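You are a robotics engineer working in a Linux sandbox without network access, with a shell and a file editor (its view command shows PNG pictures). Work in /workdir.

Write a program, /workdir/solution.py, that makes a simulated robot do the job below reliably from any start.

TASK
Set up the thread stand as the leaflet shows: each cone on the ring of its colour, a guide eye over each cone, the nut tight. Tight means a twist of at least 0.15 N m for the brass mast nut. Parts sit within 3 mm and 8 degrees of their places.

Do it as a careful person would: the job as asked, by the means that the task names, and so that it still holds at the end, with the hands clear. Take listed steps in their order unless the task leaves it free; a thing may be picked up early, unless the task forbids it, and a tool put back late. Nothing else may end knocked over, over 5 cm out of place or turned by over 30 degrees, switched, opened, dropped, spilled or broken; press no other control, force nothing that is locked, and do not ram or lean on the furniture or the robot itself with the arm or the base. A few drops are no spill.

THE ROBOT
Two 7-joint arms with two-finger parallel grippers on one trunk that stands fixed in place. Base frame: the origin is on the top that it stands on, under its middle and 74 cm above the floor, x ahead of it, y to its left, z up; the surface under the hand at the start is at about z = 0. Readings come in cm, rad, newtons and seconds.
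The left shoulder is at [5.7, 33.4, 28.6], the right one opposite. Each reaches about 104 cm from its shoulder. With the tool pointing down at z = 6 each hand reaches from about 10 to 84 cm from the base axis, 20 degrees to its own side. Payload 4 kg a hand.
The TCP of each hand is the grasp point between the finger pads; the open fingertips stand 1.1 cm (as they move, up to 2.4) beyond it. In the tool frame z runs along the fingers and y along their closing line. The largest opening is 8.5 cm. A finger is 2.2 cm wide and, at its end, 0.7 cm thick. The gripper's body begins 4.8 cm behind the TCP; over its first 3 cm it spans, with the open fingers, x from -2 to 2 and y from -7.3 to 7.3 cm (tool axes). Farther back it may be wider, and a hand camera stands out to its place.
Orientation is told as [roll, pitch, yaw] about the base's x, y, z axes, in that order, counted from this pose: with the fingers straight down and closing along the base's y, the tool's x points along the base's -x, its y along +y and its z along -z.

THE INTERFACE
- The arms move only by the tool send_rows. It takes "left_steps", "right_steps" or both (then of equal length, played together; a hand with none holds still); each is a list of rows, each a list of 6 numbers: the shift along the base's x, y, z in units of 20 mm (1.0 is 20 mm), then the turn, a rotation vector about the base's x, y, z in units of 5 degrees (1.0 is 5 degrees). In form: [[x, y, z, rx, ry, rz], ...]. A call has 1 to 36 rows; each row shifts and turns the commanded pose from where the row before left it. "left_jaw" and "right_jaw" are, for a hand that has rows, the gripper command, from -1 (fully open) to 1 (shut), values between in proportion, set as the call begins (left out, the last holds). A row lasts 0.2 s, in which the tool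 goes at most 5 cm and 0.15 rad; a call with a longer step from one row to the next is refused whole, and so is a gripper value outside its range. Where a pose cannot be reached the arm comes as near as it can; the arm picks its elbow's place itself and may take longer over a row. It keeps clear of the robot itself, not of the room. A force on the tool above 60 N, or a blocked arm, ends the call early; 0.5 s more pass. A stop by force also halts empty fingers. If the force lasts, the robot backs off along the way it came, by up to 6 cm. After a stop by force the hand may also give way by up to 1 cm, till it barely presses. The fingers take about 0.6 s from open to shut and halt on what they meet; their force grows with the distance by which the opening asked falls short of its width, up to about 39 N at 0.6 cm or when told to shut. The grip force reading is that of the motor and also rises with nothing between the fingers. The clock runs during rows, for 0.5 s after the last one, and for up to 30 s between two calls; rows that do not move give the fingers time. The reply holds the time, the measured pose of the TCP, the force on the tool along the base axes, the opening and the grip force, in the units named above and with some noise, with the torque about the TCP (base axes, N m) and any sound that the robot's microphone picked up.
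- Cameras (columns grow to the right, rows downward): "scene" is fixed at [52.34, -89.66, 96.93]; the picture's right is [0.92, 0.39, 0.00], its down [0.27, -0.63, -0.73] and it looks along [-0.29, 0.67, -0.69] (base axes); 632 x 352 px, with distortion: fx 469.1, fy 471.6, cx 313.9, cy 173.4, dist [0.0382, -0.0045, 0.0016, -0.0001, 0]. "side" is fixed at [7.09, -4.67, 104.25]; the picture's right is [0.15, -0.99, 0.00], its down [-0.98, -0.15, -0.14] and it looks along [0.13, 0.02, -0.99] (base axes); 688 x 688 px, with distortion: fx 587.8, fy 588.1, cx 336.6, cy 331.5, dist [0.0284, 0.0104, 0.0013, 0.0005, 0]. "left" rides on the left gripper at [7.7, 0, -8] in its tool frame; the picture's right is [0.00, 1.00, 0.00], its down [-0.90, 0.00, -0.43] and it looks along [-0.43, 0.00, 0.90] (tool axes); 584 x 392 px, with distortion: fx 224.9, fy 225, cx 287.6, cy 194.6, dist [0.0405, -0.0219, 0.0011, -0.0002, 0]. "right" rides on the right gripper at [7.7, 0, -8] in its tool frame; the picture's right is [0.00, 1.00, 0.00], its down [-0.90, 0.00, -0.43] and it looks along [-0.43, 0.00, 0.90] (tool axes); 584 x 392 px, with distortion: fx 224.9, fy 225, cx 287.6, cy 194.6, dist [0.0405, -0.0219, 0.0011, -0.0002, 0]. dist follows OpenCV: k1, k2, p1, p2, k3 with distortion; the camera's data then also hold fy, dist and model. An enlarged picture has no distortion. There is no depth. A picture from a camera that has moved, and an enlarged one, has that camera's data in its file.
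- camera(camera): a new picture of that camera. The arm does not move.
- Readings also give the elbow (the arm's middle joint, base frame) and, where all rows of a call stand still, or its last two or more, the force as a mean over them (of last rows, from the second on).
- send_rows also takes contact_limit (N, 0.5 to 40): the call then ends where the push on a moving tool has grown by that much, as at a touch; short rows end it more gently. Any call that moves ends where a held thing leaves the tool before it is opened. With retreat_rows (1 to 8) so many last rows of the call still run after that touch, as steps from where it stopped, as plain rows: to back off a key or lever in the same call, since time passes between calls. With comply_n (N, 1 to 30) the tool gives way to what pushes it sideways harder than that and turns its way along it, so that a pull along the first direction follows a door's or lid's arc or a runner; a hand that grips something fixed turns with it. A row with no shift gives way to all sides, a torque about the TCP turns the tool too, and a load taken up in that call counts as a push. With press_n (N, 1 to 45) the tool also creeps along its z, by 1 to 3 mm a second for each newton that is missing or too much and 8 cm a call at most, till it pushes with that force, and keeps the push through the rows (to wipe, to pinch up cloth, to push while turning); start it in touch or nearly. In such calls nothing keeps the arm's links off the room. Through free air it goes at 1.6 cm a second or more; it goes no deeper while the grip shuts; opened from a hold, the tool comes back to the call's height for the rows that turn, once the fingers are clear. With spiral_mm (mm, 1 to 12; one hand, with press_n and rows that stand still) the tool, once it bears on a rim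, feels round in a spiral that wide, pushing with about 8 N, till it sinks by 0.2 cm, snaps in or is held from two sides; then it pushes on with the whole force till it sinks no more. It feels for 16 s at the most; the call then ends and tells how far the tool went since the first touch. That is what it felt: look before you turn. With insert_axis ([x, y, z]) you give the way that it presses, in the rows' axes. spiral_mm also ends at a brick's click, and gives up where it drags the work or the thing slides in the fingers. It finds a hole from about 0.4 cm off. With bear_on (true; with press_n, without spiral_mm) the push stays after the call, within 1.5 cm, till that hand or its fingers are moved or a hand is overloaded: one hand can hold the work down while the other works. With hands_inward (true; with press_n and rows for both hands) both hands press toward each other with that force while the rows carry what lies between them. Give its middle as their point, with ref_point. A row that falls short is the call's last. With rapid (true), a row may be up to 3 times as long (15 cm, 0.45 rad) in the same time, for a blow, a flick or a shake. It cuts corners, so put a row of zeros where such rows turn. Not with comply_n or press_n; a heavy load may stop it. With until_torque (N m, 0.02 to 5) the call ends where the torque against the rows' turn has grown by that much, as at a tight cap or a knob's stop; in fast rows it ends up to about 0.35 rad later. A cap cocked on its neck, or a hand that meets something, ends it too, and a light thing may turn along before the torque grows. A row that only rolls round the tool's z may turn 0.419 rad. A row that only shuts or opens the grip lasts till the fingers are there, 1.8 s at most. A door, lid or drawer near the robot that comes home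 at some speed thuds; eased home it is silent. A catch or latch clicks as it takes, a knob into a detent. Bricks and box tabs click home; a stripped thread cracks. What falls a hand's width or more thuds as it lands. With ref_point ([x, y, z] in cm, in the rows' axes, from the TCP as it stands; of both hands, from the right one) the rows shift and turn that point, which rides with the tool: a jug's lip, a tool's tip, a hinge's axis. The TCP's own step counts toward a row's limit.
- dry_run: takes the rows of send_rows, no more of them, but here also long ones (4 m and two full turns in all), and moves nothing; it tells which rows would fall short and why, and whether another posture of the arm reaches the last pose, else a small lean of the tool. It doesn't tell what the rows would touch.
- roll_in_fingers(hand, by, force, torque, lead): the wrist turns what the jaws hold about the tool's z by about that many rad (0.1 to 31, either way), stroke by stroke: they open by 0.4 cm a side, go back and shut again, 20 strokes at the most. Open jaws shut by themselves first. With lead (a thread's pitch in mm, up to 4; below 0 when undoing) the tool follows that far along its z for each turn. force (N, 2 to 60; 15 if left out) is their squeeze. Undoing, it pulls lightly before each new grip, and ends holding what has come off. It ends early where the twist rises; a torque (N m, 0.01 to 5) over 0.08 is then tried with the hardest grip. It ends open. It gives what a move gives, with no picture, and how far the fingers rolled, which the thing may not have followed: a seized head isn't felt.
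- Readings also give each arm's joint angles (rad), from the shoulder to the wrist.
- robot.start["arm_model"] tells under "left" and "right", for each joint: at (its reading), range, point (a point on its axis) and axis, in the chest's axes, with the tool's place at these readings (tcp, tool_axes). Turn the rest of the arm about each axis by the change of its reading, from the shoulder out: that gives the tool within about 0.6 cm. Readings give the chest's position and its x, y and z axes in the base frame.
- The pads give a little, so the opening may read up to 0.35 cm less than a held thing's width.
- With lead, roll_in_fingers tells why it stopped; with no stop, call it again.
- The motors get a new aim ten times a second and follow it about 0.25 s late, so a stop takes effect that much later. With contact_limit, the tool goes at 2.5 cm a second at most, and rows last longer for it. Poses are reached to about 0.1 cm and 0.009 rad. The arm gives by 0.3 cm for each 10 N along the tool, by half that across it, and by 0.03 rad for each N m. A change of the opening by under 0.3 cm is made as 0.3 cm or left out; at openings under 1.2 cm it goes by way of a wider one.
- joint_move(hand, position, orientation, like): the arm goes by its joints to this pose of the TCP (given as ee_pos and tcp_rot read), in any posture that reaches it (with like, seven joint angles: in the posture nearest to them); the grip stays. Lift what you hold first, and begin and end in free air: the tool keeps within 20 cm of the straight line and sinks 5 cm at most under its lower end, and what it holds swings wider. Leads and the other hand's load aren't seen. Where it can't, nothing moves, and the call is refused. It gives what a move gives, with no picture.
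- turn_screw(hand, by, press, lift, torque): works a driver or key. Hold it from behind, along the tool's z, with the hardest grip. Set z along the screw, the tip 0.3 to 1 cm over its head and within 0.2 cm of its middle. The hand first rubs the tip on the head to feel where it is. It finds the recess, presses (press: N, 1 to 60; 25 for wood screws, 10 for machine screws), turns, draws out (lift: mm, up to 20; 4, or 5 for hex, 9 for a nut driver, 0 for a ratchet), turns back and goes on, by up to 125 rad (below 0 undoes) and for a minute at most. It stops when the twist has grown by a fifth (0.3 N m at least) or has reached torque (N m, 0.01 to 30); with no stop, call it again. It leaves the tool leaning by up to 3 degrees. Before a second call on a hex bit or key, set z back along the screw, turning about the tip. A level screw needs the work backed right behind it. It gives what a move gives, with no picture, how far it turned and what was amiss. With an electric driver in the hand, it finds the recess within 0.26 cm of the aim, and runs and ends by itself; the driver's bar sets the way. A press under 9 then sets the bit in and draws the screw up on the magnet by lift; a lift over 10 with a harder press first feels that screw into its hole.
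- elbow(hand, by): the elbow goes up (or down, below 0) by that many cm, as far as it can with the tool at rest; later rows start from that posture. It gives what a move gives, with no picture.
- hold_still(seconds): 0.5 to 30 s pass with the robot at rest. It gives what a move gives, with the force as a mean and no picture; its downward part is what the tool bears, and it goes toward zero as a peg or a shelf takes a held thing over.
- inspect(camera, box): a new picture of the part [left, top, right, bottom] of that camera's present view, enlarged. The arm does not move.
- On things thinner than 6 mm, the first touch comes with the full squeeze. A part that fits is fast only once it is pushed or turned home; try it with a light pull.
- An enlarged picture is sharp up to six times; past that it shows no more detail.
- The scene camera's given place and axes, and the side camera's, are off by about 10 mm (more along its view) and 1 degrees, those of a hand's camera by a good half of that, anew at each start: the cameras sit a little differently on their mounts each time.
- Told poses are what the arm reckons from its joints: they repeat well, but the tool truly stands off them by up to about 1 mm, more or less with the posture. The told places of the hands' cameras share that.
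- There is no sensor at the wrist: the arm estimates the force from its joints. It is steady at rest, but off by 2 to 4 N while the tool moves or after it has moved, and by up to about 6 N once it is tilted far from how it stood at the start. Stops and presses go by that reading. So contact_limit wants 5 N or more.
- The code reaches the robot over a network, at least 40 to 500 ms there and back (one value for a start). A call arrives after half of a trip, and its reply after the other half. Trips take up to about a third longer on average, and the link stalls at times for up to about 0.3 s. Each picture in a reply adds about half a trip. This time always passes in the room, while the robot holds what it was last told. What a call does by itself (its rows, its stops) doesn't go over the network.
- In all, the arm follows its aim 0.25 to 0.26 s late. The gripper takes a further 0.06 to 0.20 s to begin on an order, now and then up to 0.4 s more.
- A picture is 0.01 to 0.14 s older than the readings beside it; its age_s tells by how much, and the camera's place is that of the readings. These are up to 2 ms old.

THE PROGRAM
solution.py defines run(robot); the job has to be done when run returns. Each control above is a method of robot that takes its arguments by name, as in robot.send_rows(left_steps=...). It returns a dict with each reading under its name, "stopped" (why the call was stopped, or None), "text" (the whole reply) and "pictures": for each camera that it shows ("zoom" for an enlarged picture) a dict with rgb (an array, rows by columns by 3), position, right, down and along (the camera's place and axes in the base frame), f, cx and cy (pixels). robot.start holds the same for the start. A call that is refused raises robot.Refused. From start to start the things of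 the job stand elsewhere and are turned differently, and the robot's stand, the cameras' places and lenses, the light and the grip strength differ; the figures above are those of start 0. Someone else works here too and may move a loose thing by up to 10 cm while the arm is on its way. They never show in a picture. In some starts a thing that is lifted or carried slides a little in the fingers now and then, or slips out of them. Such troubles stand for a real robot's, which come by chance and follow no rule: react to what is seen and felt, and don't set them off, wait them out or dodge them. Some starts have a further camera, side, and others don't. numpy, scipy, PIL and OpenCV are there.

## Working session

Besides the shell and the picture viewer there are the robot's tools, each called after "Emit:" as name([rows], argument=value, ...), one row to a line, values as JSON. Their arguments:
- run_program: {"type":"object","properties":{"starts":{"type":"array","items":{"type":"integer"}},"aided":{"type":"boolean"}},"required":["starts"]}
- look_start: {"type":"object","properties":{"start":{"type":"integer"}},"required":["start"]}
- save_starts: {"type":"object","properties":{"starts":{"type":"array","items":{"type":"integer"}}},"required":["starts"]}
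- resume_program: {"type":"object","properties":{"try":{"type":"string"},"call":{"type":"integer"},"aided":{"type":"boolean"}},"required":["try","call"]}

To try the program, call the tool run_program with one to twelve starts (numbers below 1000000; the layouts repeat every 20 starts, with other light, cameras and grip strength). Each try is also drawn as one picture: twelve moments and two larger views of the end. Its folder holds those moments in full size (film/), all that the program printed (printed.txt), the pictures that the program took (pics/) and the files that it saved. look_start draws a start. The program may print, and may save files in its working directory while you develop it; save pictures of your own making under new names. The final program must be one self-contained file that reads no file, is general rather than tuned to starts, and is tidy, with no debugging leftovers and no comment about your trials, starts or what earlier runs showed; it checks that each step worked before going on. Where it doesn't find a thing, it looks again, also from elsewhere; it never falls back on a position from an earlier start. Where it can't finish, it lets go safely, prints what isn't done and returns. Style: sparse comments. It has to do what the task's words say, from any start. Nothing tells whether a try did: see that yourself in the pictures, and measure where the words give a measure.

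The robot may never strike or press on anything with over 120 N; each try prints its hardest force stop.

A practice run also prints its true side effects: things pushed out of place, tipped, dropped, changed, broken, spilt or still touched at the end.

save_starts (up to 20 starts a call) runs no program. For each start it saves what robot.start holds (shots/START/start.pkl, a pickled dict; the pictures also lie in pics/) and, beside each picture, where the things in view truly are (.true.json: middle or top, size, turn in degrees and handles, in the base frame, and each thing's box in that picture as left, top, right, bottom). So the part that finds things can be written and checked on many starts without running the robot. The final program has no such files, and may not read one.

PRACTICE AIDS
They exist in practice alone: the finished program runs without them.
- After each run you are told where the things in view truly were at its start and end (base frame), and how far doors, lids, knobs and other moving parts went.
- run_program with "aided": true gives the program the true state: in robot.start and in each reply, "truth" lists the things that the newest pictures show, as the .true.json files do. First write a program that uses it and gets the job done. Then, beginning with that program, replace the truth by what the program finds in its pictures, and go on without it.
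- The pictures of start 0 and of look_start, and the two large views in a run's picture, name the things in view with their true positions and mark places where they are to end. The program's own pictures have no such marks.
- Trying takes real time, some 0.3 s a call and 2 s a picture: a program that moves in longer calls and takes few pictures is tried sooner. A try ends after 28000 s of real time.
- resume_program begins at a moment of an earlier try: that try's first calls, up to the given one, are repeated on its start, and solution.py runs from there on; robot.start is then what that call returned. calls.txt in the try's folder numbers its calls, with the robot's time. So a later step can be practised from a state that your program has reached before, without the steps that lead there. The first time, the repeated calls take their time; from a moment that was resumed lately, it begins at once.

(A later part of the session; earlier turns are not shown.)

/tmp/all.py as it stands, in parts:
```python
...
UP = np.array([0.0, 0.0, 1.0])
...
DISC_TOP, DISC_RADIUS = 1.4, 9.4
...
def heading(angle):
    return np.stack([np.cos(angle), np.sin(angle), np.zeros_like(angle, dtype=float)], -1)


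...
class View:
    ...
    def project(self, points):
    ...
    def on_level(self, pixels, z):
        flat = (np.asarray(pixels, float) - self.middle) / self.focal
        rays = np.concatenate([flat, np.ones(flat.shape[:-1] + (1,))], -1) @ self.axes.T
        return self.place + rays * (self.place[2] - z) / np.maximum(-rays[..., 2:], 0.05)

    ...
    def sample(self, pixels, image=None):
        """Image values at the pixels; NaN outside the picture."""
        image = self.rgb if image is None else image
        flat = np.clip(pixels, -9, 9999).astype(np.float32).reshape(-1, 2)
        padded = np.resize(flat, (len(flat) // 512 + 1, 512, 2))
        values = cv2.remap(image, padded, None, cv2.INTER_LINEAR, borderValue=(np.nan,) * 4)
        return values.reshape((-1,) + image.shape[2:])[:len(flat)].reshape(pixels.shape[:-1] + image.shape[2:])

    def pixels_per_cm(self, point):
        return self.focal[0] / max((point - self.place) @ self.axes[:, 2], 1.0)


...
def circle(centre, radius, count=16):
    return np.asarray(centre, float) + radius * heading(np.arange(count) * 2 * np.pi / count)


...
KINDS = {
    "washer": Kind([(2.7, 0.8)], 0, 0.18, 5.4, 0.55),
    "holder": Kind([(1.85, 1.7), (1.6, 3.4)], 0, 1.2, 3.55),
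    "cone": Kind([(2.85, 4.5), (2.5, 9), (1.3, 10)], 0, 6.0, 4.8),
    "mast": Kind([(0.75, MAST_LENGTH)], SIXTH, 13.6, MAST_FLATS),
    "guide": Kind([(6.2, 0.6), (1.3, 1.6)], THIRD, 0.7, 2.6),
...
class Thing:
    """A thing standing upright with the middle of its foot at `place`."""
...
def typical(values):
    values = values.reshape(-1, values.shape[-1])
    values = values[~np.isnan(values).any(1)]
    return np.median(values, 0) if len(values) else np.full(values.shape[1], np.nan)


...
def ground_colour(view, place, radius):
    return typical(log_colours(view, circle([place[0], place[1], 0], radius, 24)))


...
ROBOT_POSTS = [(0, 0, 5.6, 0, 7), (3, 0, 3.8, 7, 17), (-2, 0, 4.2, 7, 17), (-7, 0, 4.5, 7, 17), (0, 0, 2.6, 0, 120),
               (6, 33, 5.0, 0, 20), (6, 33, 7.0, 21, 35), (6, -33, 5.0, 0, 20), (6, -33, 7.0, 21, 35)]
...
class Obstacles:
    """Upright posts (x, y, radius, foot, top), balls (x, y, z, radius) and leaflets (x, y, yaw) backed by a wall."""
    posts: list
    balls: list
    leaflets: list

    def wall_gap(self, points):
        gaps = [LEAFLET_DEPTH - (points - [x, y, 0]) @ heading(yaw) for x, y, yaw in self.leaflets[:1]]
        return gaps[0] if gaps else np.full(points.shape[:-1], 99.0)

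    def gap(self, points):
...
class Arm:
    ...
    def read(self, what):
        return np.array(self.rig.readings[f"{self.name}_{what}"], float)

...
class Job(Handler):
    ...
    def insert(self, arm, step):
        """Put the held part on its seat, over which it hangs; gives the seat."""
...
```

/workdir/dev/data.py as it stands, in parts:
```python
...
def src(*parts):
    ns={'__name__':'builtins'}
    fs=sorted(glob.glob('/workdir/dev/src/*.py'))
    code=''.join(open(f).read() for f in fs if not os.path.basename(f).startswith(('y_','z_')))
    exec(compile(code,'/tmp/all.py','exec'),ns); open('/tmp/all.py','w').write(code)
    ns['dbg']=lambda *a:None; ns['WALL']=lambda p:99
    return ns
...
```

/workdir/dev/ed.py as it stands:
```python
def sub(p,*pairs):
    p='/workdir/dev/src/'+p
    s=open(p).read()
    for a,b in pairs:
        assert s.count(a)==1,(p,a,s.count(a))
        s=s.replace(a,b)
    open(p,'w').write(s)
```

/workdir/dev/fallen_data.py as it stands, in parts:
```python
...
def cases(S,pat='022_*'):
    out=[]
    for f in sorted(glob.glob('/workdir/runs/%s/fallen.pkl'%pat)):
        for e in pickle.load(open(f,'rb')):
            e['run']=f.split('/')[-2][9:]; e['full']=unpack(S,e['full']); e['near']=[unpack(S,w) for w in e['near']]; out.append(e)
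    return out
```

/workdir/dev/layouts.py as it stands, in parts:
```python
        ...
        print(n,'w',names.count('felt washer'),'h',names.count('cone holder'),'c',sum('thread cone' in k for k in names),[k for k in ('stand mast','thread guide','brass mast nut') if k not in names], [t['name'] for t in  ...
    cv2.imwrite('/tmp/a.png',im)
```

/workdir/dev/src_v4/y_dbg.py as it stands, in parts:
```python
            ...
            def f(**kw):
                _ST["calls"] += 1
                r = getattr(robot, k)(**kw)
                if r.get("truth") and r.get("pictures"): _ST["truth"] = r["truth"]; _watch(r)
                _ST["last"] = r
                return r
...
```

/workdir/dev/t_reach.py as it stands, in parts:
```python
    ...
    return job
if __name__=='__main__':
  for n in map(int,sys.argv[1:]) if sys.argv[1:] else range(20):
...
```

```bash
cd /workdir/dev; cat data.py | head -40; cat ed.py; cat log.sh; cat > /tmp/m.py <<'E'
import sys; sys.path.insert(0,'/workdir/dev')
from data import *; from fallen_data import *
S=src(); C=cases(S)
ims=[]
for i,c in enumerate(C):
    t=c['true']; v=c['near'][-1] if c['near'] else c['full']
    p=v.project(np.array(t['centre'])); r=7*v.pixels_per_cm(np.array(t['centre']))
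    M=np.array([[80/r,0,80-p[0]*80/r],[0,80/r,80-p[1]*80/r]])
    im=cv2.warpAffine(v.rgb.clip(0,255).astype(np.uint8),M,(160,160))
    cv2.putText(im,"%d %s t%d z%.1f"%(i,c['kind'][0],t['tilt'],t['centre'][2]),(2,12),0,0.42,(0,0,0),1)
    ims.append(im)
ims+=[np.zeros_like(ims[0])]*(-len(ims)%10)
cv2.imwrite('/tmp/a.png',np.vstack([np.hstack(ims[k:k+10]) for k in range(0,len(ims),10)])[:,:,::-1])
print(C[0]['true'])
E
python3 /tmp/m.py
```

```text
import glob,pickle,cv2,numpy as np,sys,os
sys.path.insert(0,os.path.dirname(__file__))
np.set_printoptions(suppress=True,precision=2,linewidth=170)
def src(*parts):
    ns={'__name__':'builtins'}
    fs=sorted(glob.glob('/workdir/dev/src/*.py'))
    code=''.join(open(f).read() for f in fs if not os.path.basename(f).startswith(('y_','z_')))
    exec(compile(code,'/tmp/all.py','exec'),ns); open('/tmp/all.py','w').write(code)
    ns['dbg']=lambda *a:None; ns['WALL']=lambda p:99
    return ns
def surveys():
    for f in sorted(glob.glob('/workdir/runs/00[67]_*/log.pkl')):
        d=pickle.load(open(f,'rb'))
        for e in d['log']: e['pic']['rgb']=cv2.imdecode(e['pic']['rgb'],1)
        yield f.split('/')[-2],d
def load_fit(S,run,n):
    d=pickle.load(open(glob.glob('/workdir/runs/%s*/fit%03d.pkl'%(run,n))[0],'rb')); vs=[]
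    for w in d['views']:
        v=S['View'].__new__(S['View']); vars(v).update(w); v.rgb=cv2.imdecode(w['png'],1).astype(np.float32); vs.append(v)
    return vs,S['Frame'](d['place'],d['axes'],d['match']),d['rows']
def overlay(v,fr,rows,gain=1):
    im=(v.rgb*gain).clip(0,255).astype(np.uint8).copy()
    for u in v.project(fr.points(rows[:,:3])): cv2.circle(im,tuple(np.round(u*16).astype(int)),14,(255,0,255),-1,cv2.LINE_AA,4)
    return im
def sub(p,*pairs):
    p='/workdir/dev/src/'+p
    s=open(p).read()
    for a,b in pairs:
        assert s.count(a)==1,(p,a,s.count(a))
        s=s.replace(a,b)
    open(p,'w').write(s)
#!/bin/bash
# log.sh run [pattern]
grep -v "move .*o [0-9.]*  $" /workdir/runs/$1*/dbg.txt | grep -v "force on the tool changed" | cut -c1-${W:-200}
{'name': 'felt washer', 'centre': [27.3, -8.9, 3.3], 'size': [5.4, 5.4, 0.8], 'yaw': -96.0, 'tilt': 36, 'foot_top_z': [0.8, 5.7]}
```

View /tmp/a.png

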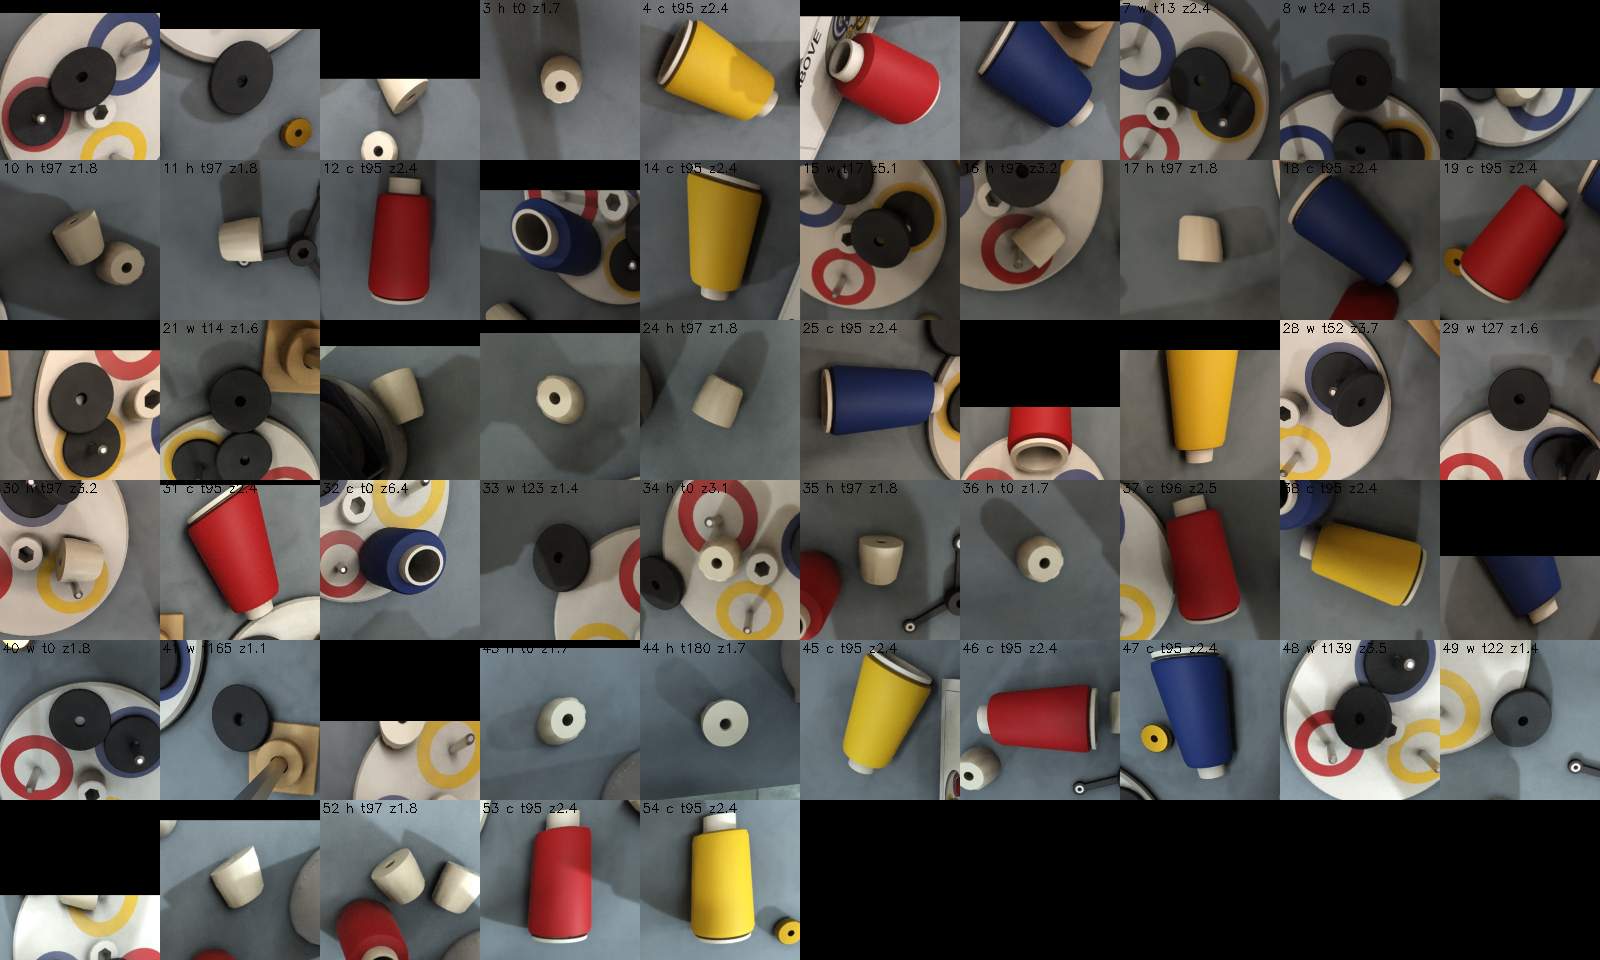

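```bash
cd /workdir/dev; cp -r src src_v5; cat > src/d_tumbled.py <<'E'
# Finding a part that has fallen
#
# A guess is its middle and its axis; its body lies between two rims (radius, height over the middle).

BODIES = {"washer": [(2.7, -0.4), (2.7, 0.4)], "holder": [(1.86, -1.7), (1.4, 1.7)], "cone": [(2.83, -4.12), (2.1, 3.69)]}
RESTING_TILTS = {"washer": [0, 0.25, 0.5, 0.8], "holder": [0, 1.69, 1.69, np.pi], "cone": [0, 1.66, 1.66, 1.66]}


def unit(vectors):
    return vectors / np.maximum(np.linalg.norm(vectors, axis=-1, keepdims=True), 1e-9)


def body_points(kind, guesses):
    middles, axes = guesses[:, None, :3], guesses[:, None, 3:]
    across, ring = unit(np.cross(axes, [0.6, 0.8, -0.4])), circle([0, 0, 0], 1, 20)
    spokes = ring[:, :1] * across + ring[:, 1:2] * np.cross(axes, across)
    return np.concatenate([middles + z * axes + radius * spokes for radius, z in BODIES[kind]], 1)


def likeness_map(view, ground, part):
    """The picture in log colours and, as a fourth layer, how nearly each pixel has the part's colour."""
    tint = np.log(view.rgb + 6) - ground.astype(np.float32)
    red, green, blue = np.moveaxis(tint, -1, 0)
    leads = {"washer": [-0.35 - tint.mean(2), 0.55 - np.ptp(tint, axis=2)],
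             "holder": [3 * (red - blue - 0.06), 2 * (0.6 - red + blue), tint.mean(2) + 0.6],
             "red": [red - green - 0.5], "yellow": [green - blue - 0.65], "blue": [blue - green - 0.1]}
    return np.dstack([tint, np.clip(np.min(leads[part.colour or part.kind], 0) / 0.25, 0, 1)])


def silhouette_scores(view, layers, kind, guesses, width):
    """For each guess, the share of its silhouette that has the part's colour inside and another outside."""
    pixels = view.project(body_points(kind, guesses))
    corners = np.take_along_axis(pixels, (pixels @ circle([0, 0, 0], 1, 24)[:, :2].T).argmax(1)[..., None], 1)
    sides = np.roll(corners, -1, 1) - corners
    spots = corners[:, :, None] + sides[:, :, None] * np.array([[0.15], [0.5], [0.85]])
    step = unit(sides[..., ::-1] * [1, -1])[:, :, None] * max(width * view.pixels_per_cm(guesses[0, :3]), 1.5)
    inside, outside = view.sample(spots - step, layers), view.sample(spots + step, layers)
    filled = np.nan_to_num(view.sample((2 * spots + pixels.mean(1)[:, None, None]) / 3, layers)[..., 3]).mean((1, 2))
    contrast = np.nan_to_num(np.tanh(np.abs(inside - outside)[..., :3].max(-1) / 0.35) * inside[..., 3]).mean(2)
    return filled * np.average(contrast, 1, np.linalg.norm(sides, axis=2) + 1e-6)


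def fit_silhouette(views, layers, kind, guesses, spread, dice):
    """The best guess and its score after a random search that starts `spread` cm wide."""
    for size in np.geomspace(spread, 0.06, 12):
        trials = guesses[dice.integers(len(guesses), size=400)] + dice.normal(size=(400, 6)) * size * np.repeat([1, 0.4], 3)
        trials[:, 3:] = unit(trials[:, 3:])
        trials[:, 2] -= np.minimum(body_points(kind, trials)[..., 2].min(1), 0)
        guesses = np.vstack([guesses, trials, guesses * [1, 1, 1, -1, -1, -1]])
        scores = np.mean([silhouette_scores(*pair, kind, guesses, 0.06 + 0.7 * size) for pair in zip(views, layers)], 0)
        guesses = guesses[np.argsort(-scores)[:16]]
    return guesses[0], scores.max()


def fallen_guesses(view, layers, kind, is_free, dice):
    """Likely ways for the part to lie in an overview picture, with their scores, the best first."""
    pixels = np.argwhere(cv2.blur(layers[..., 3], (5, 5)) > 0.6)[:, ::-1]
    pixels = pixels[is_free(view.on_level(pixels, 2.0))]
    if not len(pixels):
        return []
    tilts, yaws = dice.choice(RESTING_TILTS[kind], 20000), dice.uniform(0, 2 * np.pi, 20000)
    guesses = np.c_[np.zeros((20000, 3)), heading(yaws) * np.sin(tilts)[:, None] + np.outer(np.cos(tilts), UP)]
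    heights = dice.choice([0, 0, DISC_TOP], 20000) - body_points(kind, guesses)[..., 2].min(1)
    guesses[:, :3] = view.on_level(dice.choice(pixels, 20000), heights[:, None])
    guesses, found = guesses[np.argsort(-silhouette_scores(view, layers, kind, guesses, 0.5))], []
    while len(guesses) and len(found) < 6:
        near = np.linalg.norm(guesses[:, :2] - guesses[0, :2], axis=1) < 2.5
        found.append(fit_silhouette([view], [layers], kind, guesses[near][:16], 0.5, dice))
        guesses = guesses[~near]
    return sorted((entry for entry in found if is_free(entry[0][:3])), key=lambda entry: -entry[1])


E
cat > t_fallen.py <<'E'
import sys,time; sys.path.insert(0,'/workdir/dev')
from data import *; from fallen_data import *
from multiprocessing import Pool
S=src(); C=cases(S); globals().update({k:v for k,v in S.items() if not k.startswith('__')})
def free_test(c):
    things=[Thing(**t) for t in c['things']]; part=Thing(c['kind'],c['at'],colour=c['colour']); cam=c['full'].place
    same=[t for t in things if (t.kind,t.colour)==(part.kind,part.colour)]
    room=Obstacles(ROBOT_POSTS,[],c['leaflets'])
    def is_free(p):
        ok=(np.linalg.norm((p-c['at'])[...,:2],axis=-1)<25)&(room.gap(p)>-0.5)
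        for t in same:
            mid=t.place+KINDS[t.kind].height/2*UP
            ok&=np.linalg.norm(np.cross(mid-cam,unit(p-cam)),axis=-1)>1.2
        return ok
    return part,is_free
def one(i):
    c=C[i]; t=c['true']; part,is_free=free_test(c); dice=np.random.default_rng(0); t0=time.time()
    v=c['full']; ground=ground_colour(v,c['at'],16) if 0 else typical(np.log(v.rgb+6))
    F=fallen_guesses(v,likeness_map(v,ground,part),part.kind,is_free,dice); t1=time.time()
    cen=np.array(t['centre']); ray=lambda g:np.linalg.norm(np.cross(cen-v.place,unit(g[:3]-v.place)))
    k=min(range(len(F)),key=lambda k:ray(F[k][0])) if F else None
    s="%2d %-6s tilt %3d z %.1f | "%(i,part.kind,t['tilt'],cen[2])
    if k is None: return s+"none",None
    g=F[k][0]; s+="rank %d ray %.1f d %.1f tilt %3.0f scores %s"%(k,ray(g),np.linalg.norm(g[:3]-cen),np.degrees(np.arccos(g[5])),np.array([f[1] for f in F[:4]]))
    near=[n for n in c['near'] if n.inside(n.project(cen+circle([0,0,0],3.5,8))).all()]
    if near:
        g,sc=fit_silhouette(near,[likeness_map(n,ground,part) for n in near],part.kind,g[None],1.0,dice)
        s+=" | n%d err %s tilt %3.0f score %.2f"%(len(near),g[:3]-cen,np.degrees(np.arccos(g[5])),sc)
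    v=near[-1] if near else v
    im=v.rgb.clip(0,255).astype(np.uint8).copy()
    p=v.project(cen); r=7*v.pixels_per_cm(cen); M=np.array([[80/r,0,80-p[0]*80/r],[0,80/r,80-p[1]*80/r]])
    im=cv2.warpAffine(im,M,(160,160))
    for j,u in enumerate(v.project(body_points(part.kind,g[None])[0])): cv2.circle(im,tuple(np.round(M@np.r_[u,1]*16).astype(int)),14,(0,255,0) if j<20 else (255,0,255),-1,cv2.LINE_AA,4)
    cv2.putText(im,"%d"%i,(2,12),0,0.45,(255,255,255),1)
    return s+" %.1fs"%(t1-t0),im
if __name__=='__main__':
    ids=[i for i in range(len(C)) if len(sys.argv)<2 or C[i]['kind'] in sys.argv]
    R=Pool(4).map(one,ids)
    for s,_ in sorted(R,key=lambda r:r[0][3:9]): print(s)
    ims=[im for _,im in R if im is not None]; ims+=[np.zeros_like(ims[0])]*(-len(ims)%10)
    cv2.imwrite('/tmp/a.png',np.vstack([np.hstack(ims[k:k+10]) for k in range(0,len(ims),10)])[:,:,::-1])
E
nproc; OMP_NUM_THREADS=1 OPENBLAS_NUM_THREADS=1 python3 t_fallen.py
```

```text
2
 4 cone   tilt  95 z 2.4 | rank 0 ray 0.1 d 0.9 tilt  83 scores [0.78 0.78 0.77 0.75] | n2 err [-0.13 -0.1   0.58] tilt  88 score 0.87 4.0s
 5 cone   tilt  59 z 4.7 | rank 3 ray 0.4 d 0.9 tilt  75 scores [0.92 0.92 0.92 0.91] | n2 err [-0.44 -0.13 -0.  ] tilt  55 score 0.73 3.5s
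 6 cone   tilt  95 z 2.4 | rank 3 ray 0.2 d 0.9 tilt  85 scores [0.82 0.78 0.75 0.75] | n2 err [ 0.02 -0.07  0.26] tilt  92 score 0.76 4.1s
12 cone   tilt  95 z 2.4 | rank 2 ray 0.0 d 0.9 tilt  83 scores [0.97 0.97 0.97 0.97] | n1 err [ 0.08 -0.07  0.75] tilt  85 score 0.99 4.4s
13 cone   tilt   0 z 6.4 | rank 1 ray 0.1 d 1.2 tilt  26 scores [0.49 0.46 0.26 0.26] | n1 err [-0.46 -0.56 -1.74] tilt  13 score 0.45 4.3s
14 cone   tilt  95 z 2.4 | rank 0 ray 0.4 d 2.3 tilt  11 scores [0.82 0.81 0.76 0.75] | n2 err [0.49 0.48 2.58] tilt  38 score 0.35 3.6s
18 cone   tilt  95 z 2.4 | rank 2 ray 0.3 d 1.6 tilt  75 scores [0.81 0.8  0.65 0.61] | n1 err [0.24 0.06 0.91] tilt  86 score 0.89 4.3s
19 cone   tilt  95 z 2.4 | rank 1 ray 0.1 d 0.9 tilt  85 scores [0.97 0.97 0.96 0.96] | n2 err [-0.05 -0.05  0.37] tilt  91 score 0.92 2.4s
25 cone   tilt  95 z 2.4 | rank 0 ray 0.1 d 0.9 tilt  83 scores [0.8  0.78 0.77 0.36] | n2 err [0.05 0.01 0.39] tilt  91 score 0.88 3.8s
26 cone   tilt 111 z 3.3 | rank 2 ray 0.2 d 0.7 tilt  93 scores [0.89 0.89 0.89 0.84] | n1 err [-0.21 -0.07  1.05] tilt 112 score 0.98 3.7s
27 cone   tilt  95 z 2.4 | rank 0 ray 0.1 d 1.0 tilt  81 scores [0.78 0.77 0.77 0.76] | n2 err [0.02 0.02 0.13] tilt  97 score 0.64 3.1s
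31 cone   tilt  95 z 2.4 | rank 0 ray 0.5 d 1.9 tilt   4 scores [0.89 0.88 0.81 0.81] | n2 err [0.11 0.01 0.28] tilt  92 score 0.85 3.7s
32 cone   tilt   0 z 6.4 | rank 2 ray 0.6 d 2.7 tilt 140 scores [0.55 0.55 0.37 0.36] | n2 err [-0.44 -0.47 -1.61] tilt  17 score 0.34 3.0s
37 cone   tilt  96 z 2.5 | rank 3 ray 0.1 d 2.4 tilt  22 scores [0.98 0.97 0.97 0.74] | n1 err [0.03 0.11 0.76] tilt  88 score 0.98 3.7s
38 cone   tilt  95 z 2.4 | rank 2 ray 0.2 d 1.2 tilt  87 scores [0.13 0.13 0.13 0.12] | n1 err [0.13 0.14 0.78] tilt  90 score 0.95 4.9s
39 cone   tilt  95 z 2.4 | rank 4 ray 0.0 d 2.8 tilt  38 scores [0.79 0.79 0.76 0.76] | n1 err [-0.14 -0.27  0.72] tilt  92 score 0.92 4.2s
45 cone   tilt  95 z 2.4 | rank 0 ray 0.1 d 1.0 tilt  84 scores [0.85 0.84 0.79 0.74] | n1 err [0.16 0.24 0.62] tilt  87 score 0.88 3.7s
46 cone   tilt  95 z 2.4 | rank 5 ray 0.2 d 1.4 tilt  93 scores [0.97 0.97 0.97 0.97] | n1 err [0.06 0.14 0.37] tilt  92 score 0.99 4.4s
47 cone   tilt  95 z 2.4 | rank 1 ray 0.2 d 2.2 tilt  10 scores [0.75 0.75 0.75 0.75] | n2 err [-0.    0.04  0.05] tilt  95 score 0.73 3.9s
53 cone   tilt  95 z 2.4 | rank 1 ray 0.1 d 0.8 tilt  85 scores [0.94 0.94 0.94 0.86] | n2 err [-0.16  0.07  0.17] tilt  94 score 0.75 2.2s
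54 cone   tilt  95 z 2.4 | rank 0 ray 0.1 d 0.7 tilt  86 scores [0.91 0.91 0.69 0.66] | n1 err [0.17 0.08 0.73] tilt  90 score 0.96 2.1s
 2 holder tilt  97 z 1.8 | rank 0 ray 0.2 d 0.3 tilt 169 scores [0.91 0.71 0.66 0.59] | n1 err [0.29 0.27 0.38] tilt 147 score 0.69 4.1s
 3 holder tilt   0 z 1.7 | rank 0 ray 0.4 d 0.5 tilt  15 scores [0.8  0.72 0.15] | n1 err [0.16 0.05 0.85] tilt   4 score 0.83 3.6s
 9 holder tilt  19 z 3.6 | rank 1 ray 0.1 d 1.6 tilt  12 scores [0.98 0.9  0.7  0.7 ] | n1 err [-0.29 -0.27  1.09] tilt  13 score 0.90 4.2s
10 holder tilt  97 z 1.8 | rank 0 ray 0.3 d 0.5 tilt  78 scores [0.92 0.79 0.59 0.56] | n1 err [0.18 0.24 1.52] tilt  73 score 0.89 3.7s
11 holder tilt  97 z 1.8 | rank 0 ray 0.1 d 0.4 tilt  97 scores [0.89 0.78 0.51 0.51] | n1 err [0.15 0.07 0.82] tilt  88 score 0.91 4.0s
16 holder tilt  97 z 3.2 | rank 1 ray 0.1 d 0.7 tilt  99 scores [0.71 0.64 0.63 0.59] | n1 err [-1.78  1.87 -1.11] tilt  90 score 0.60 3.5s
17 holder tilt  97 z 1.8 | rank 1 ray 0.2 d 0.5 tilt 106 scores [0.91 0.9  0.84 0.62] | n2 err [ 0.   -0.    0.27] tilt  96 score 0.86 3.8s
22 holder tilt  97 z 1.7 | rank 3 ray 26.7 d 26.9 tilt 175 scores [0.95 0.65 0.52 0.45] | n1 err [26.52  3.95  1.5 ] tilt 175 score 0.00 4.4s
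23 holder tilt   0 z 1.7 | rank 0 ray 0.1 d 0.2 tilt   5 scores [0.91 0.79 0.44 0.41] | n2 err [0.01 0.   0.33] tilt   1 score 0.71 3.7s
24 holder tilt  97 z 1.8 | rank 0 ray 0.2 d 0.7 tilt  99 scores [0.93 0.81 0.76 0.43] | n1 err [0.02 0.04 0.47] tilt  99 score 0.88 3.7s
30 holder tilt  97 z 3.2 | rank 1 ray 0.4 d 1.1 tilt 155 scores [0.8  0.65 0.64 0.6 ] | n1 err [-0.05 -0.06 -1.31] tilt 171 score 0.54 3.7s
34 holder tilt   0 z 3.1 | rank 1 ray 0.3 d 1.4 tilt   5 scores [0.84 0.67 0.64 0.62] | n1 err [-0.49 -0.32 -0.96] tilt   8 score 0.53 4.3s
35 holder tilt  97 z 1.8 | rank 0 ray 0.4 d 0.6 tilt  27 scores [0.89 0.8  0.76 0.74] | n1 err [0.11 0.2  1.57] tilt   6 score 0.77 3.4s
36 holder tilt   0 z 1.7 | rank 2 ray 0.2 d 0.9 tilt  28 scores [0.88 0.76 0.75 0.75] | n1 err [0.15 0.14 0.98] tilt   5 score 0.80 3.8s
42 holder tilt 180 z 3.1 | rank 1 ray 0.3 d 0.3 tilt 175 scores [0.89 0.83 0.82 0.63] | n1 err [0.8  0.52 0.3 ] tilt 149 score 0.78 3.2s
43 holder tilt   0 z 1.7 | rank 0 ray 0.2 d 0.7 tilt  23 scores [0.86 0.77 0.71 0.58] | n1 err [0.15 0.18 0.65] tilt  27 score 0.76 4.9s
44 holder tilt 180 z 1.7 | rank 0 ray 0.8 d 0.9 tilt  31 scores [0.98 0.67 0.67 0.57] | n1 err [-0.49 -0.52  0.46] tilt 152 score 0.99 3.3s
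50 holder tilt  97 z 3.2 | rank 1 ray 0.1 d 0.1 tilt  96 scores [0.93 0.85 0.68 0.67] | n1 err [ 0.12 -0.18  0.29] tilt  85 score 0.79 1.8s
51 holder tilt  97 z 1.8 | rank 1 ray 0.2 d 1.4 tilt  89 scores [0.74 0.73 0.67 0.66] | n1 err [0.39 0.26 0.69] tilt  28 score 0.63 2.0s
52 holder tilt  97 z 1.8 | rank 0 ray 0.0 d 1.3 tilt  42 scores [0.9  0.85 0.76 0.65] | n1 err [ 0.13 -0.12 -0.11] tilt  97 score 0.86 2.2s
 0 washer tilt  36 z 3.3 | rank 0 ray 0.1 d 0.6 tilt 139 scores [0.91 0.65] | n2 err [-0.12 -0.14 -0.1 ] tilt 142 score 0.92 4.4s
 1 washer tilt  20 z 1.3 | rank 1 ray 0.0 d 0.4 tilt  28 scores [0.94 0.93 0.67] | n2 err [ 0.    0.01 -0.03] tilt 161 score 0.82 2.6s
 7 washer tilt  13 z 2.4 | rank 0 ray 0.0 d 0.6 tilt 158 scores [0.89 0.68 0.58] | n1 err [0.18 0.06 0.41] tilt 142 score 0.91 4.2s
 8 washer tilt  24 z 1.5 | rank 0 ray 0.0 d 0.7 tilt 171 scores [0.9  0.86 0.72 0.7 ] | n1 err [ 0.04 -0.02  0.32] tilt   6 score 0.90 3.8s
15 washer tilt  17 z 5.1 | rank 2 ray 0.1 d 1.7 tilt  22 scores [0.98 0.91 0.91 0.55] | n1 err [-0.18  0.01 -0.21] tilt 154 score 0.95 3.4s
20 washer tilt  11 z 2.3 | rank 0 ray 0.0 d 1.4 tilt  12 scores [0.91] | n2 err [ 0.01 -0.08 -0.03] tilt  18 score 0.77 3.1s
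21 washer tilt  14 z 1.6 | rank 0 ray 0.2 d 0.5 tilt 164 scores [0.86 0.83 0.8  0.79] | n1 err [0.04 0.19 0.5 ] tilt 141 score 0.86 4.1s
28 washer tilt  52 z 3.7 | rank 1 ray 0.2 d 1.0 tilt 125 scores [0.86 0.86 0.71 0.43] | n1 err [0.03 0.15 0.41] tilt 125 score 0.85 4.0s
29 washer tilt  27 z 1.6 | rank 0 ray 0.2 d 0.3 tilt  18 scores [0.96 0.94 0.94] | n1 err [0.05 0.14 0.28] tilt  10 score 0.97 2.5s
33 washer tilt  23 z 1.4 | rank 0 ray 0.3 d 0.4 tilt  29 scores [0.93 0.77 0.68 0.65] | n2 err [-0.02  0.1   0.09] tilt 155 score 0.90 4.0s
40 washer tilt   0 z 1.8 | rank 0 ray 0.2 d 1.0 tilt   9 scores [0.94 0.59 0.59] | n1 err [-0.03  0.03 -0.25] tilt 159 score 0.98 3.7s
41 washer tilt 165 z 1.1 | rank 1 ray 0.2 d 0.3 tilt 168 scores [0.94 0.93 0.44] | n2 err [0.01 0.07 0.01] tilt  16 score 0.91 4.0s
48 washer tilt 139 z 3.5 | rank 0 ray 0.3 d 1.6 tilt 143 scores [0.91 0.61 0.6  0.6 ] | n1 err [ 0.09 -0.13 -0.48] tilt  40 score 0.94 3.3s
49 washer tilt  22 z 1.4 | rank 1 ray 0.3 d 1.1 tilt 128 scores [0.92 0.87] | n1 err [0.42 0.4  1.  ] tilt 126 score 0.87 1.8s
```

```bash
cd /workdir/dev; cat > src/d_tumbled.py <<'E'
# Finding a part that has fallen
#
# A lie is its middle and its axis; its body is bounded by two rims (radius, height over the middle).

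BODIES = {"washer": [(2.7, -0.37), (2.7, 0.37)], "holder": [(1.88, -1.7), (1.42, 1.7)], "cone": [(2.88, -4.12), (2.17, 3.69)]}
RESTING_TILTS = {"washer": [0, 0.25, 0.5, 0.8], "holder": [0, 1.69, 1.69, np.pi], "cone": [0, 1.66, 1.66, 1.66]}


def unit(vectors):
    return vectors / np.maximum(np.linalg.norm(vectors, axis=-1, keepdims=True), 1e-9)


def body_points(kind, lies):
    middles, axes = lies[..., None, :3], lies[..., None, 3:]
    across, ring = unit(np.cross(axes, [0.6, 0.8, -0.4])), circle([0, 0, 0], 1, 20)
    spokes = ring[:, :1] * across + ring[:, 1:2] * np.cross(axes, across)
    return np.concatenate([middles + z * axes + radius * spokes for radius, z in BODIES[kind]], -2)


def lowest(kind, lies):
    return body_points(kind, lies)[..., 2].min(-1)


class Silhouettes:
    """Tells how well lies of a part agree with some views; `ground` is the table's log colour."""

    def __init__(self, views, ground, kind, colour):
        self.views, self.kind, self.layers = views, kind, []
        self.dice = np.random.default_rng(0)
        for view in views:
            tint = np.log(view.rgb + 6) - ground.astype(np.float32)
            red, green, blue = np.moveaxis(tint, -1, 0)
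            leads = {"washer": [-0.35 - tint.mean(2), 0.55 - np.ptp(tint, axis=2)],
                     "holder": [3 * (red - blue - 0.06), 2 * (0.6 - red + blue), tint.mean(2) + 0.6],
                     "red": [red - green - 0.5], "yellow": [green - blue - 0.55], "blue": [blue - green - 0.1]}
            self.layers.append(np.dstack([tint, np.clip(np.min(leads[colour or kind], 0) / 0.25, 0, 1)]))

    def agreement(self, view, layers, lies, width):
        """The share of the silhouette that has the part's colour inside and another outside, and a holder's dark bore."""
        pixels = view.project(body_points(self.kind, lies))
        corners = np.take_along_axis(pixels, (pixels @ circle([0, 0, 0], 1, 24)[:, :2].T).argmax(1)[..., None], 1)
        sides = np.roll(corners, -1, 1) - corners
        spots = corners[:, :, None] + sides[:, :, None] * np.array([[0.15], [0.5], [0.85]])
        step = unit(sides[..., ::-1] * [1, -1])[:, :, None] * max(width * view.pixels_per_cm(lies[0, :3]), 1.5)
        inside, outside, within = (np.nan_to_num(view.sample(points, layers)) for points in
                                   (spots - step, spots + step, 0.7 * spots + 0.3 * pixels.mean(1)[:, None, None]))
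        contrast = np.abs(inside - outside)[..., :3].max(-1)
        scores = np.average((inside[..., 3] * contrast / (contrast + 0.15)).mean(2), 1, np.linalg.norm(sides, axis=2) + 1e-6)
        scores *= within[..., 3].mean((1, 2))
        if self.kind == "holder":
            facing = np.sum(unit(view.place - lies[:, :3]) * lies[:, 3:], 1, keepdims=True)
            bore = view.sample(view.project(lies[:, :3] + np.sign(facing) * BODIES["holder"][1][1] * lies[:, 3:]), layers)
            dark = np.clip(within[..., :3].mean((1, 2, 3)) - np.nan_to_num(bore[:, :3]).mean(1), 0, 0.8) / 0.8
            scores *= 1 - 0.4 * np.abs(facing[:, 0]) * (1 - dark)
        return scores

    def scores(self, lies, width):
        return np.mean([self.agreement(view, layers, lies, width) for view, layers in zip(self.views, self.layers)], 0)

    def improve(self, lies):
        """The best lie and its score after a random search from these."""
        for spread in np.geomspace(0.5, 0.03, 12):
            trials = self.dice.choice(lies, 250) + self.dice.normal(size=(250, 6)) * spread * np.repeat([1, 0.45], 3)
            trials[:, 3:] = unit(trials[:, 3:])
            trials[:, 2] -= np.minimum(lowest(self.kind, trials), 0)
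            lies = np.vstack([lies, trials, lies * [1, 1, 1, -1, -1, -1]])
            scores = self.scores(lies, 0.08 + 0.6 * spread)
            lies = lies[np.argsort(-scores)[:12]]
        return lies[0], scores.max()

    def search(self, is_free, count=12000):
        """Likely lies with their scores, the best first: at different places in one view, differently turned in several."""
        view = self.views[0]
        pixels = self.dice.permutation(np.argwhere(cv2.blur(self.layers[0][..., 3], (5, 5)) > 0.6))[:count, ::-1]
        tilts, yaws = self.dice.choice(RESTING_TILTS[self.kind], count)[:, None], self.dice.uniform(0, 2 * np.pi, count)
        lies = np.c_[np.zeros((count, 3)), heading(yaws) * np.sin(tilts) + UP * np.cos(tilts)]
        pixels = pixels[is_free(view.on_level(pixels, 2.5))]
        if not len(pixels):
            return []
        heights = self.dice.choice([0, 0, 0, DISC_TOP, DISC_TOP, 3], count) - lowest(self.kind, lies)
        lies[:, :3] = view.on_level(self.dice.choice(pixels, count), heights[:, None])
        lies, found = lies[np.argsort(-self.scores(lies, 0.5))], []
        weights = np.repeat([0.4, 0] if len(self.views) == 1 else [0, 1.2], 3)
        while len(lies) and len(found) < 6:
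            alike = np.linalg.norm((lies - lies[0]) * weights, axis=1) < 1
            found.append(self.improve(lies[alike][:12]))
            lies = lies[~alike]
        return sorted((entry for entry in found if is_free(entry[0][:3])), key=lambda entry: -entry[1])


E
python3 - <<'E'
import re
s=open('/workdir/dev/t_fallen.py').read()
s=s.replace("F=fallen_guesses(v,likeness_map(v,ground,part),part.kind,is_free,dice)","F=Silhouettes([v],ground,part.kind,part.colour).search(is_free)")
s=s.replace("g,sc=fit_silhouette(near,[likeness_map(n,ground,part) for n in near],part.kind,g[None],1.0,dice)",
"G=Silhouettes(near if len(near)>1 else near+[v],ground,part.kind,part.colour).search(lambda p:is_free(p)&(np.linalg.norm((p-g[:3])[...,:2],axis=-1)<3)); g,sc=G[0] if G else (g,0)")
s=s.replace("t.kind,t.colour)==(part.kind,part.colour)]","t.kind,t.colour)==(part.kind,part.colour) or (part.kind,t.kind)==('holder','base')]")
s=s.replace('" %.1fs"%(t1-t0)','" %.1fs %.1fs"%(t1-t0,time.time()-t1)').replace('Pool(4)','Pool(2)')
open('/workdir/dev/t_fallen.py','w').write(s)
E
OMP_NUM_THREADS=1 OPENBLAS_NUM_THREADS=1 python3 t_fallen.py
```

```text
 4 cone   tilt  95 z 2.4 | rank 3 ray 0.1 d 0.4 tilt  92 scores [0.67 0.65 0.65 0.63] | n2 err [ 0.03 -0.07  0.2 ] tilt  94 score 0.73 1.2s 2.4s
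 5 cone   tilt  59 z 4.7 | rank 3 ray 0.4 d 0.9 tilt  74 scores [0.81 0.81 0.78 0.78] | n2 err [-0.28 -0.06 -0.09] tilt  58 score 0.67 1.4s 2.0s
 6 cone   tilt  95 z 2.4 | rank 2 ray 0.2 d 0.9 tilt  86 scores [0.69 0.69 0.64 0.61] | n2 err [-0.12  0.05  0.11] tilt  95 score 0.70 1.0s 1.7s
12 cone   tilt  95 z 2.4 | rank 1 ray 0.1 d 0.7 tilt  86 scores [0.84 0.84 0.84 0.67] | n1 err [ 0.07 -0.09  0.67] tilt  87 score 0.84 0.8s 1.5s
13 cone   tilt   0 z 6.4 | rank 1 ray 0.2 d 0.3 tilt  21 scores [0.46 0.43 0.24 0.18] | n1 err [ 0.06 -0.07 -0.  ] tilt   1 score 0.41 1.1s 1.9s
14 cone   tilt  95 z 2.4 | rank 2 ray 0.2 d 2.8 tilt  38 scores [0.73 0.71 0.65 0.64] | n2 err [0.01 0.02 0.13] tilt  95 score 0.60 0.9s 1.6s
18 cone   tilt  95 z 2.4 | rank 2 ray 0.3 d 2.8 tilt  40 scores [0.72 0.72 0.68 0.52] | n1 err [-0.18  0.17  0.18] tilt  94 score 0.58 0.8s 1.5s
19 cone   tilt  95 z 2.4 | rank 1 ray 0.3 d 1.4 tilt  97 scores [0.83 0.83 0.7  0.68] | n2 err [-0.04 -0.1   0.23] tilt  93 score 0.78 0.9s 1.7s
25 cone   tilt  95 z 2.4 | rank 0 ray 0.1 d 0.5 tilt  82 scores [0.71 0.67 0.64 0.64] | n2 err [0.05 0.02 0.27] tilt  93 score 0.76 0.8s 1.7s
26 cone   tilt 111 z 3.3 | rank 4 ray 0.2 d 1.2 tilt   8 scores [0.78 0.67 0.67 0.67] | n1 err [-0.01  0.02  0.08] tilt 105 score 0.73 0.8s 1.6s
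27 cone   tilt  95 z 2.4 | rank 2 ray 0.1 d 2.0 tilt   5 scores [0.68 0.68 0.67 0.65] | n2 err [ 0.1  -0.25  0.18] tilt  97 score 0.56 0.8s 2.0s
31 cone   tilt  95 z 2.4 | rank 3 ray 0.2 d 0.2 tilt  95 scores [0.77 0.77 0.76 0.69] | n2 err [ 0.2  -0.03  0.15] tilt  94 score 0.78 1.2s 2.5s
32 cone   tilt   0 z 6.4 | rank 3 ray 0.2 d 1.5 tilt   1 scores [0.49 0.48 0.48 0.43] | n2 err [-0.    0.07 -0.05] tilt   0 score 0.49 1.1s 2.0s
37 cone   tilt  96 z 2.5 | rank 5 ray 0.1 d 2.3 tilt  19 scores [0.85 0.85 0.64 0.64] | n1 err [-0.03  0.04  0.54] tilt  88 score 0.83 1.1s 2.3s
38 cone   tilt  95 z 2.4 | rank 3 ray 1.1 d 3.0 tilt  20 scores [0.13 0.13 0.12 0.12] | n1 err [0.08 0.1  0.53] tilt  89 score 0.46 1.2s 2.5s
39 cone   tilt  95 z 2.4 | rank 3 ray 0.0 d 2.8 tilt  36 scores [0.65 0.64 0.64 0.61] | n1 err [-0.02 -0.13  0.13] tilt  94 score 0.71 1.3s 2.2s
45 cone   tilt  95 z 2.4 | rank 2 ray 0.1 d 2.5 tilt  17 scores [0.72 0.65 0.65 0.65] | n1 err [0.04 0.1  0.1 ] tilt  95 score 0.68 0.7s 1.5s
46 cone   tilt  95 z 2.4 | rank 2 ray 0.1 d 1.4 tilt  93 scores [0.84 0.84 0.84 0.81] | n1 err [-0.03  0.14  0.13] tilt  94 score 0.84 0.7s 1.5s
47 cone   tilt  95 z 2.4 | rank 2 ray 0.1 d 2.2 tilt   8 scores [0.66 0.66 0.65 0.6 ] | n2 err [-0.14  0.3   0.15] tilt  94 score 0.66 0.8s 1.6s
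53 cone   tilt  95 z 2.4 | rank 0 ray 0.1 d 0.8 tilt  86 scores [0.8  0.63 0.63 0.63] | n2 err [-0.17  0.12  0.1 ] tilt  95 score 0.70 0.8s 1.6s
54 cone   tilt  95 z 2.4 | rank 3 ray 0.3 d 2.7 tilt  36 scores [0.8  0.8  0.62 0.6 ] | n1 err [0.18 0.09 0.66] tilt  87 score 0.80 0.8s 1.6s
 2 holder tilt  97 z 1.8 | rank 0 ray 0.2 d 2.6 tilt 104 scores [0.78 0.58 0.55 0.55] | n1 err [-0.05 -0.1   0.03] tilt  95 score 0.79 0.9s 1.5s
 3 holder tilt   0 z 1.7 | rank 1 ray 0.3 d 1.6 tilt  16 scores [0.72 0.71 0.68] | n1 err [0.2  0.12 1.33] tilt   9 score 0.70 0.9s 2.3s
 9 holder tilt  19 z 3.6 | rank 1 ray 0.1 d 0.2 tilt  20 scores [0.8  0.79 0.67 0.65] | n1 err [-0.08 -0.07  0.01] tilt  17 score 0.78 0.8s 1.5s
10 holder tilt  97 z 1.8 | rank 0 ray 0.3 d 0.5 tilt  77 scores [0.8  0.79 0.69 0.54] | n1 err [ 0.05 -0.06  0.13] tilt  98 score 0.73 0.9s 1.7s
11 holder tilt  97 z 1.8 | rank 1 ray 0.1 d 2.2 tilt  95 scores [0.78 0.77 0.7  0.47] | n1 err [0.13 0.01 0.59] tilt  95 score 0.77 0.8s 1.5s
16 holder tilt  97 z 3.2 | rank 2 ray 0.0 d 1.2 tilt  96 scores [0.65 0.65 0.65 0.63] | n1 err [ 0.02 -0.05 -0.09] tilt  96 score 0.65 0.8s 1.6s
17 holder tilt  97 z 1.8 | rank 0 ray 0.2 d 0.4 tilt 105 scores [0.78 0.77 0.7  0.68] | n2 err [ 0.   -0.02  0.23] tilt  97 score 0.74 0.9s 1.6s
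22 holder tilt  97 z 1.7 | rank 3 ray 26.7 d 26.7 tilt 160 scores [0.74 0.73 0.45 0.36] | n1 err [26.5   3.37  0.88] tilt 160 score 0.00 0.9s 0.1s
23 holder tilt   0 z 1.7 | rank 1 ray 0.0 d 0.9 tilt   3 scores [0.78 0.77 0.69 0.68] | n2 err [ 0.01 -0.02  0.25] tilt   2 score 0.62 0.8s 1.6s
24 holder tilt  97 z 1.8 | rank 0 ray 0.2 d 1.1 tilt 104 scores [0.8  0.73 0.72 0.59] | n1 err [0.03 0.04 0.45] tilt 100 score 0.78 1.0s 1.9s
30 holder tilt  97 z 3.2 | rank 0 ray 0.1 d 1.4 tilt 102 scores [0.66 0.64 0.62 0.59] | n1 err [-0.17 -0.39 -0.84] tilt  83 score 0.63 1.4s 2.4s
34 holder tilt   0 z 3.1 | rank 0 ray 0.4 d 0.4 tilt  23 scores [0.62 0.62 0.61 0.55] | n1 err [-0.37 -0.34 -1.08] tilt   8 score 0.56 0.9s 1.6s
35 holder tilt  97 z 1.8 | rank 0 ray 0.5 d 0.7 tilt  69 scores [0.77 0.68 0.67 0.65] | n1 err [0.12 0.21 1.53] tilt  68 score 0.73 1.0s 2.0s
36 holder tilt   0 z 1.7 | rank 3 ray 0.1 d 1.1 tilt   9 scores [0.78 0.72 0.7  0.69] | n1 err [0.01 0.02 0.28] tilt   4 score 0.68 0.9s 1.7s
42 holder tilt 180 z 3.1 | rank 0 ray 0.7 d 0.7 tilt 161 scores [0.74 0.67 0.62 0.6 ] | n1 err [ 0.31  0.24 -0.19] tilt 174 score 0.73 1.2s 1.9s
43 holder tilt   0 z 1.7 | rank 0 ray 0.3 d 0.3 tilt   8 scores [0.76 0.71 0.67 0.61] | n1 err [-0.09  0.05  0.62] tilt   6 score 0.71 0.8s 2.0s
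44 holder tilt 180 z 1.7 | rank 0 ray 0.8 d 1.2 tilt  28 scores [0.84 0.83 0.61 0.54] | n1 err [-0.47 -0.06  0.42] tilt 157 score 0.80 1.2s 1.8s
50 holder tilt  97 z 3.2 | rank 2 ray 0.1 d 0.3 tilt  90 scores [0.81 0.81 0.77 0.59] | n1 err [ 0.09 -0.17  0.32] tilt  87 score 0.74 0.8s 1.6s
51 holder tilt  97 z 1.8 | rank 2 ray 0.2 d 1.9 tilt  77 scores [0.7  0.69 0.63 0.52] | n1 err [0.3  0.05 0.7 ] tilt  93 score 0.57 0.8s 1.7s
52 holder tilt  97 z 1.8 | rank 0 ray 0.4 d 0.6 tilt  67 scores [0.75 0.74 0.72 0.68] | n1 err [ 0.12 -0.11 -0.13] tilt  99 score 0.70 0.8s 1.6s
 0 washer tilt  36 z 3.3 | rank 1 ray 0.1 d 1.0 tilt  38 scores [0.82 0.81 0.63 0.61] | n2 err [-0.12 -0.14 -0.08] tilt 143 score 0.82 1.2s 1.1s
 1 washer tilt  20 z 1.3 | rank 3 ray 0.0 d 0.3 tilt 153 scores [0.83 0.81 0.81 0.81] | n2 err [-0.    0.04 -0.02] tilt  20 score 0.74 0.9s 1.3s
 7 washer tilt  13 z 2.4 | rank 0 ray 0.0 d 0.7 tilt  18 scores [0.78 0.78 0.78 0.65] | n1 err [ 0.03 -0.02 -0.13] tilt 151 score 0.77 1.0s 1.3s
 8 washer tilt  24 z 1.5 | rank 0 ray 0.0 d 0.5 tilt 172 scores [0.79 0.79 0.76 0.75] | n1 err [0.09 0.01 0.21] tilt 149 score 0.78 1.0s 0.9s
15 washer tilt  17 z 5.1 | rank 2 ray 0.1 d 1.1 tilt  23 scores [0.85 0.85 0.8  0.8 ] | n1 err [ 0.03 -0.03 -0.84] tilt 135 score 0.78 0.9s 1.2s
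20 washer tilt  11 z 2.3 | rank 0 ray 0.0 d 1.2 tilt  10 scores [0.81 0.81] | n2 err [ 0.   -0.08 -0.04] tilt  17 score 0.68 0.8s 0.8s
21 washer tilt  14 z 1.6 | rank 0 ray 0.2 d 0.6 tilt   4 scores [0.76 0.73 0.73 0.72] | n1 err [-0.08  0.13  0.44] tilt 160 score 0.75 0.8s 0.9s
28 washer tilt  52 z 3.7 | rank 1 ray 0.2 d 0.4 tilt 126 scores [0.79 0.79 0.78] | n1 err [-0.12  0.06 -0.39] tilt 127 score 0.77 0.8s 1.5s
29 washer tilt  27 z 1.6 | rank 1 ray 0.2 d 0.2 tilt  14 scores [0.84 0.84 0.84 0.69] | n1 err [0.03 0.18 0.11] tilt  31 score 0.85 1.2s 1.7s
33 washer tilt  23 z 1.4 | rank 0 ray 0.3 d 0.3 tilt 152 scores [0.81 0.81 0.75 0.7 ] | n2 err [-0.02  0.1  -0.01] tilt 157 score 0.81 1.0s 1.0s
40 washer tilt   0 z 1.8 | rank 1 ray 0.1 d 0.3 tilt  27 scores [0.84 0.84 0.6  0.59] | n1 err [-0.04  0.01 -0.3 ] tilt  24 score 0.84 1.3s 1.6s
41 washer tilt 165 z 1.1 | rank 2 ray 0.2 d 0.2 tilt 168 scores [0.84 0.84 0.8  0.8 ] | n2 err [-0.01  0.07 -0.03] tilt  16 score 0.80 1.0s 0.9s
48 washer tilt 139 z 3.5 | rank 1 ray 0.3 d 1.4 tilt  43 scores [0.82 0.82 0.59 0.59] | n1 err [ 0.15 -0.02 -0.13] tilt 136 score 0.80 1.1s 1.3s
49 washer tilt  22 z 1.4 | rank 3 ray 0.2 d 0.8 tilt  32 scores [0.83 0.78 0.77 0.76] | n1 err [0.27 0.12 0.51] tilt  28 score 0.75 0.8s 1.3s
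```

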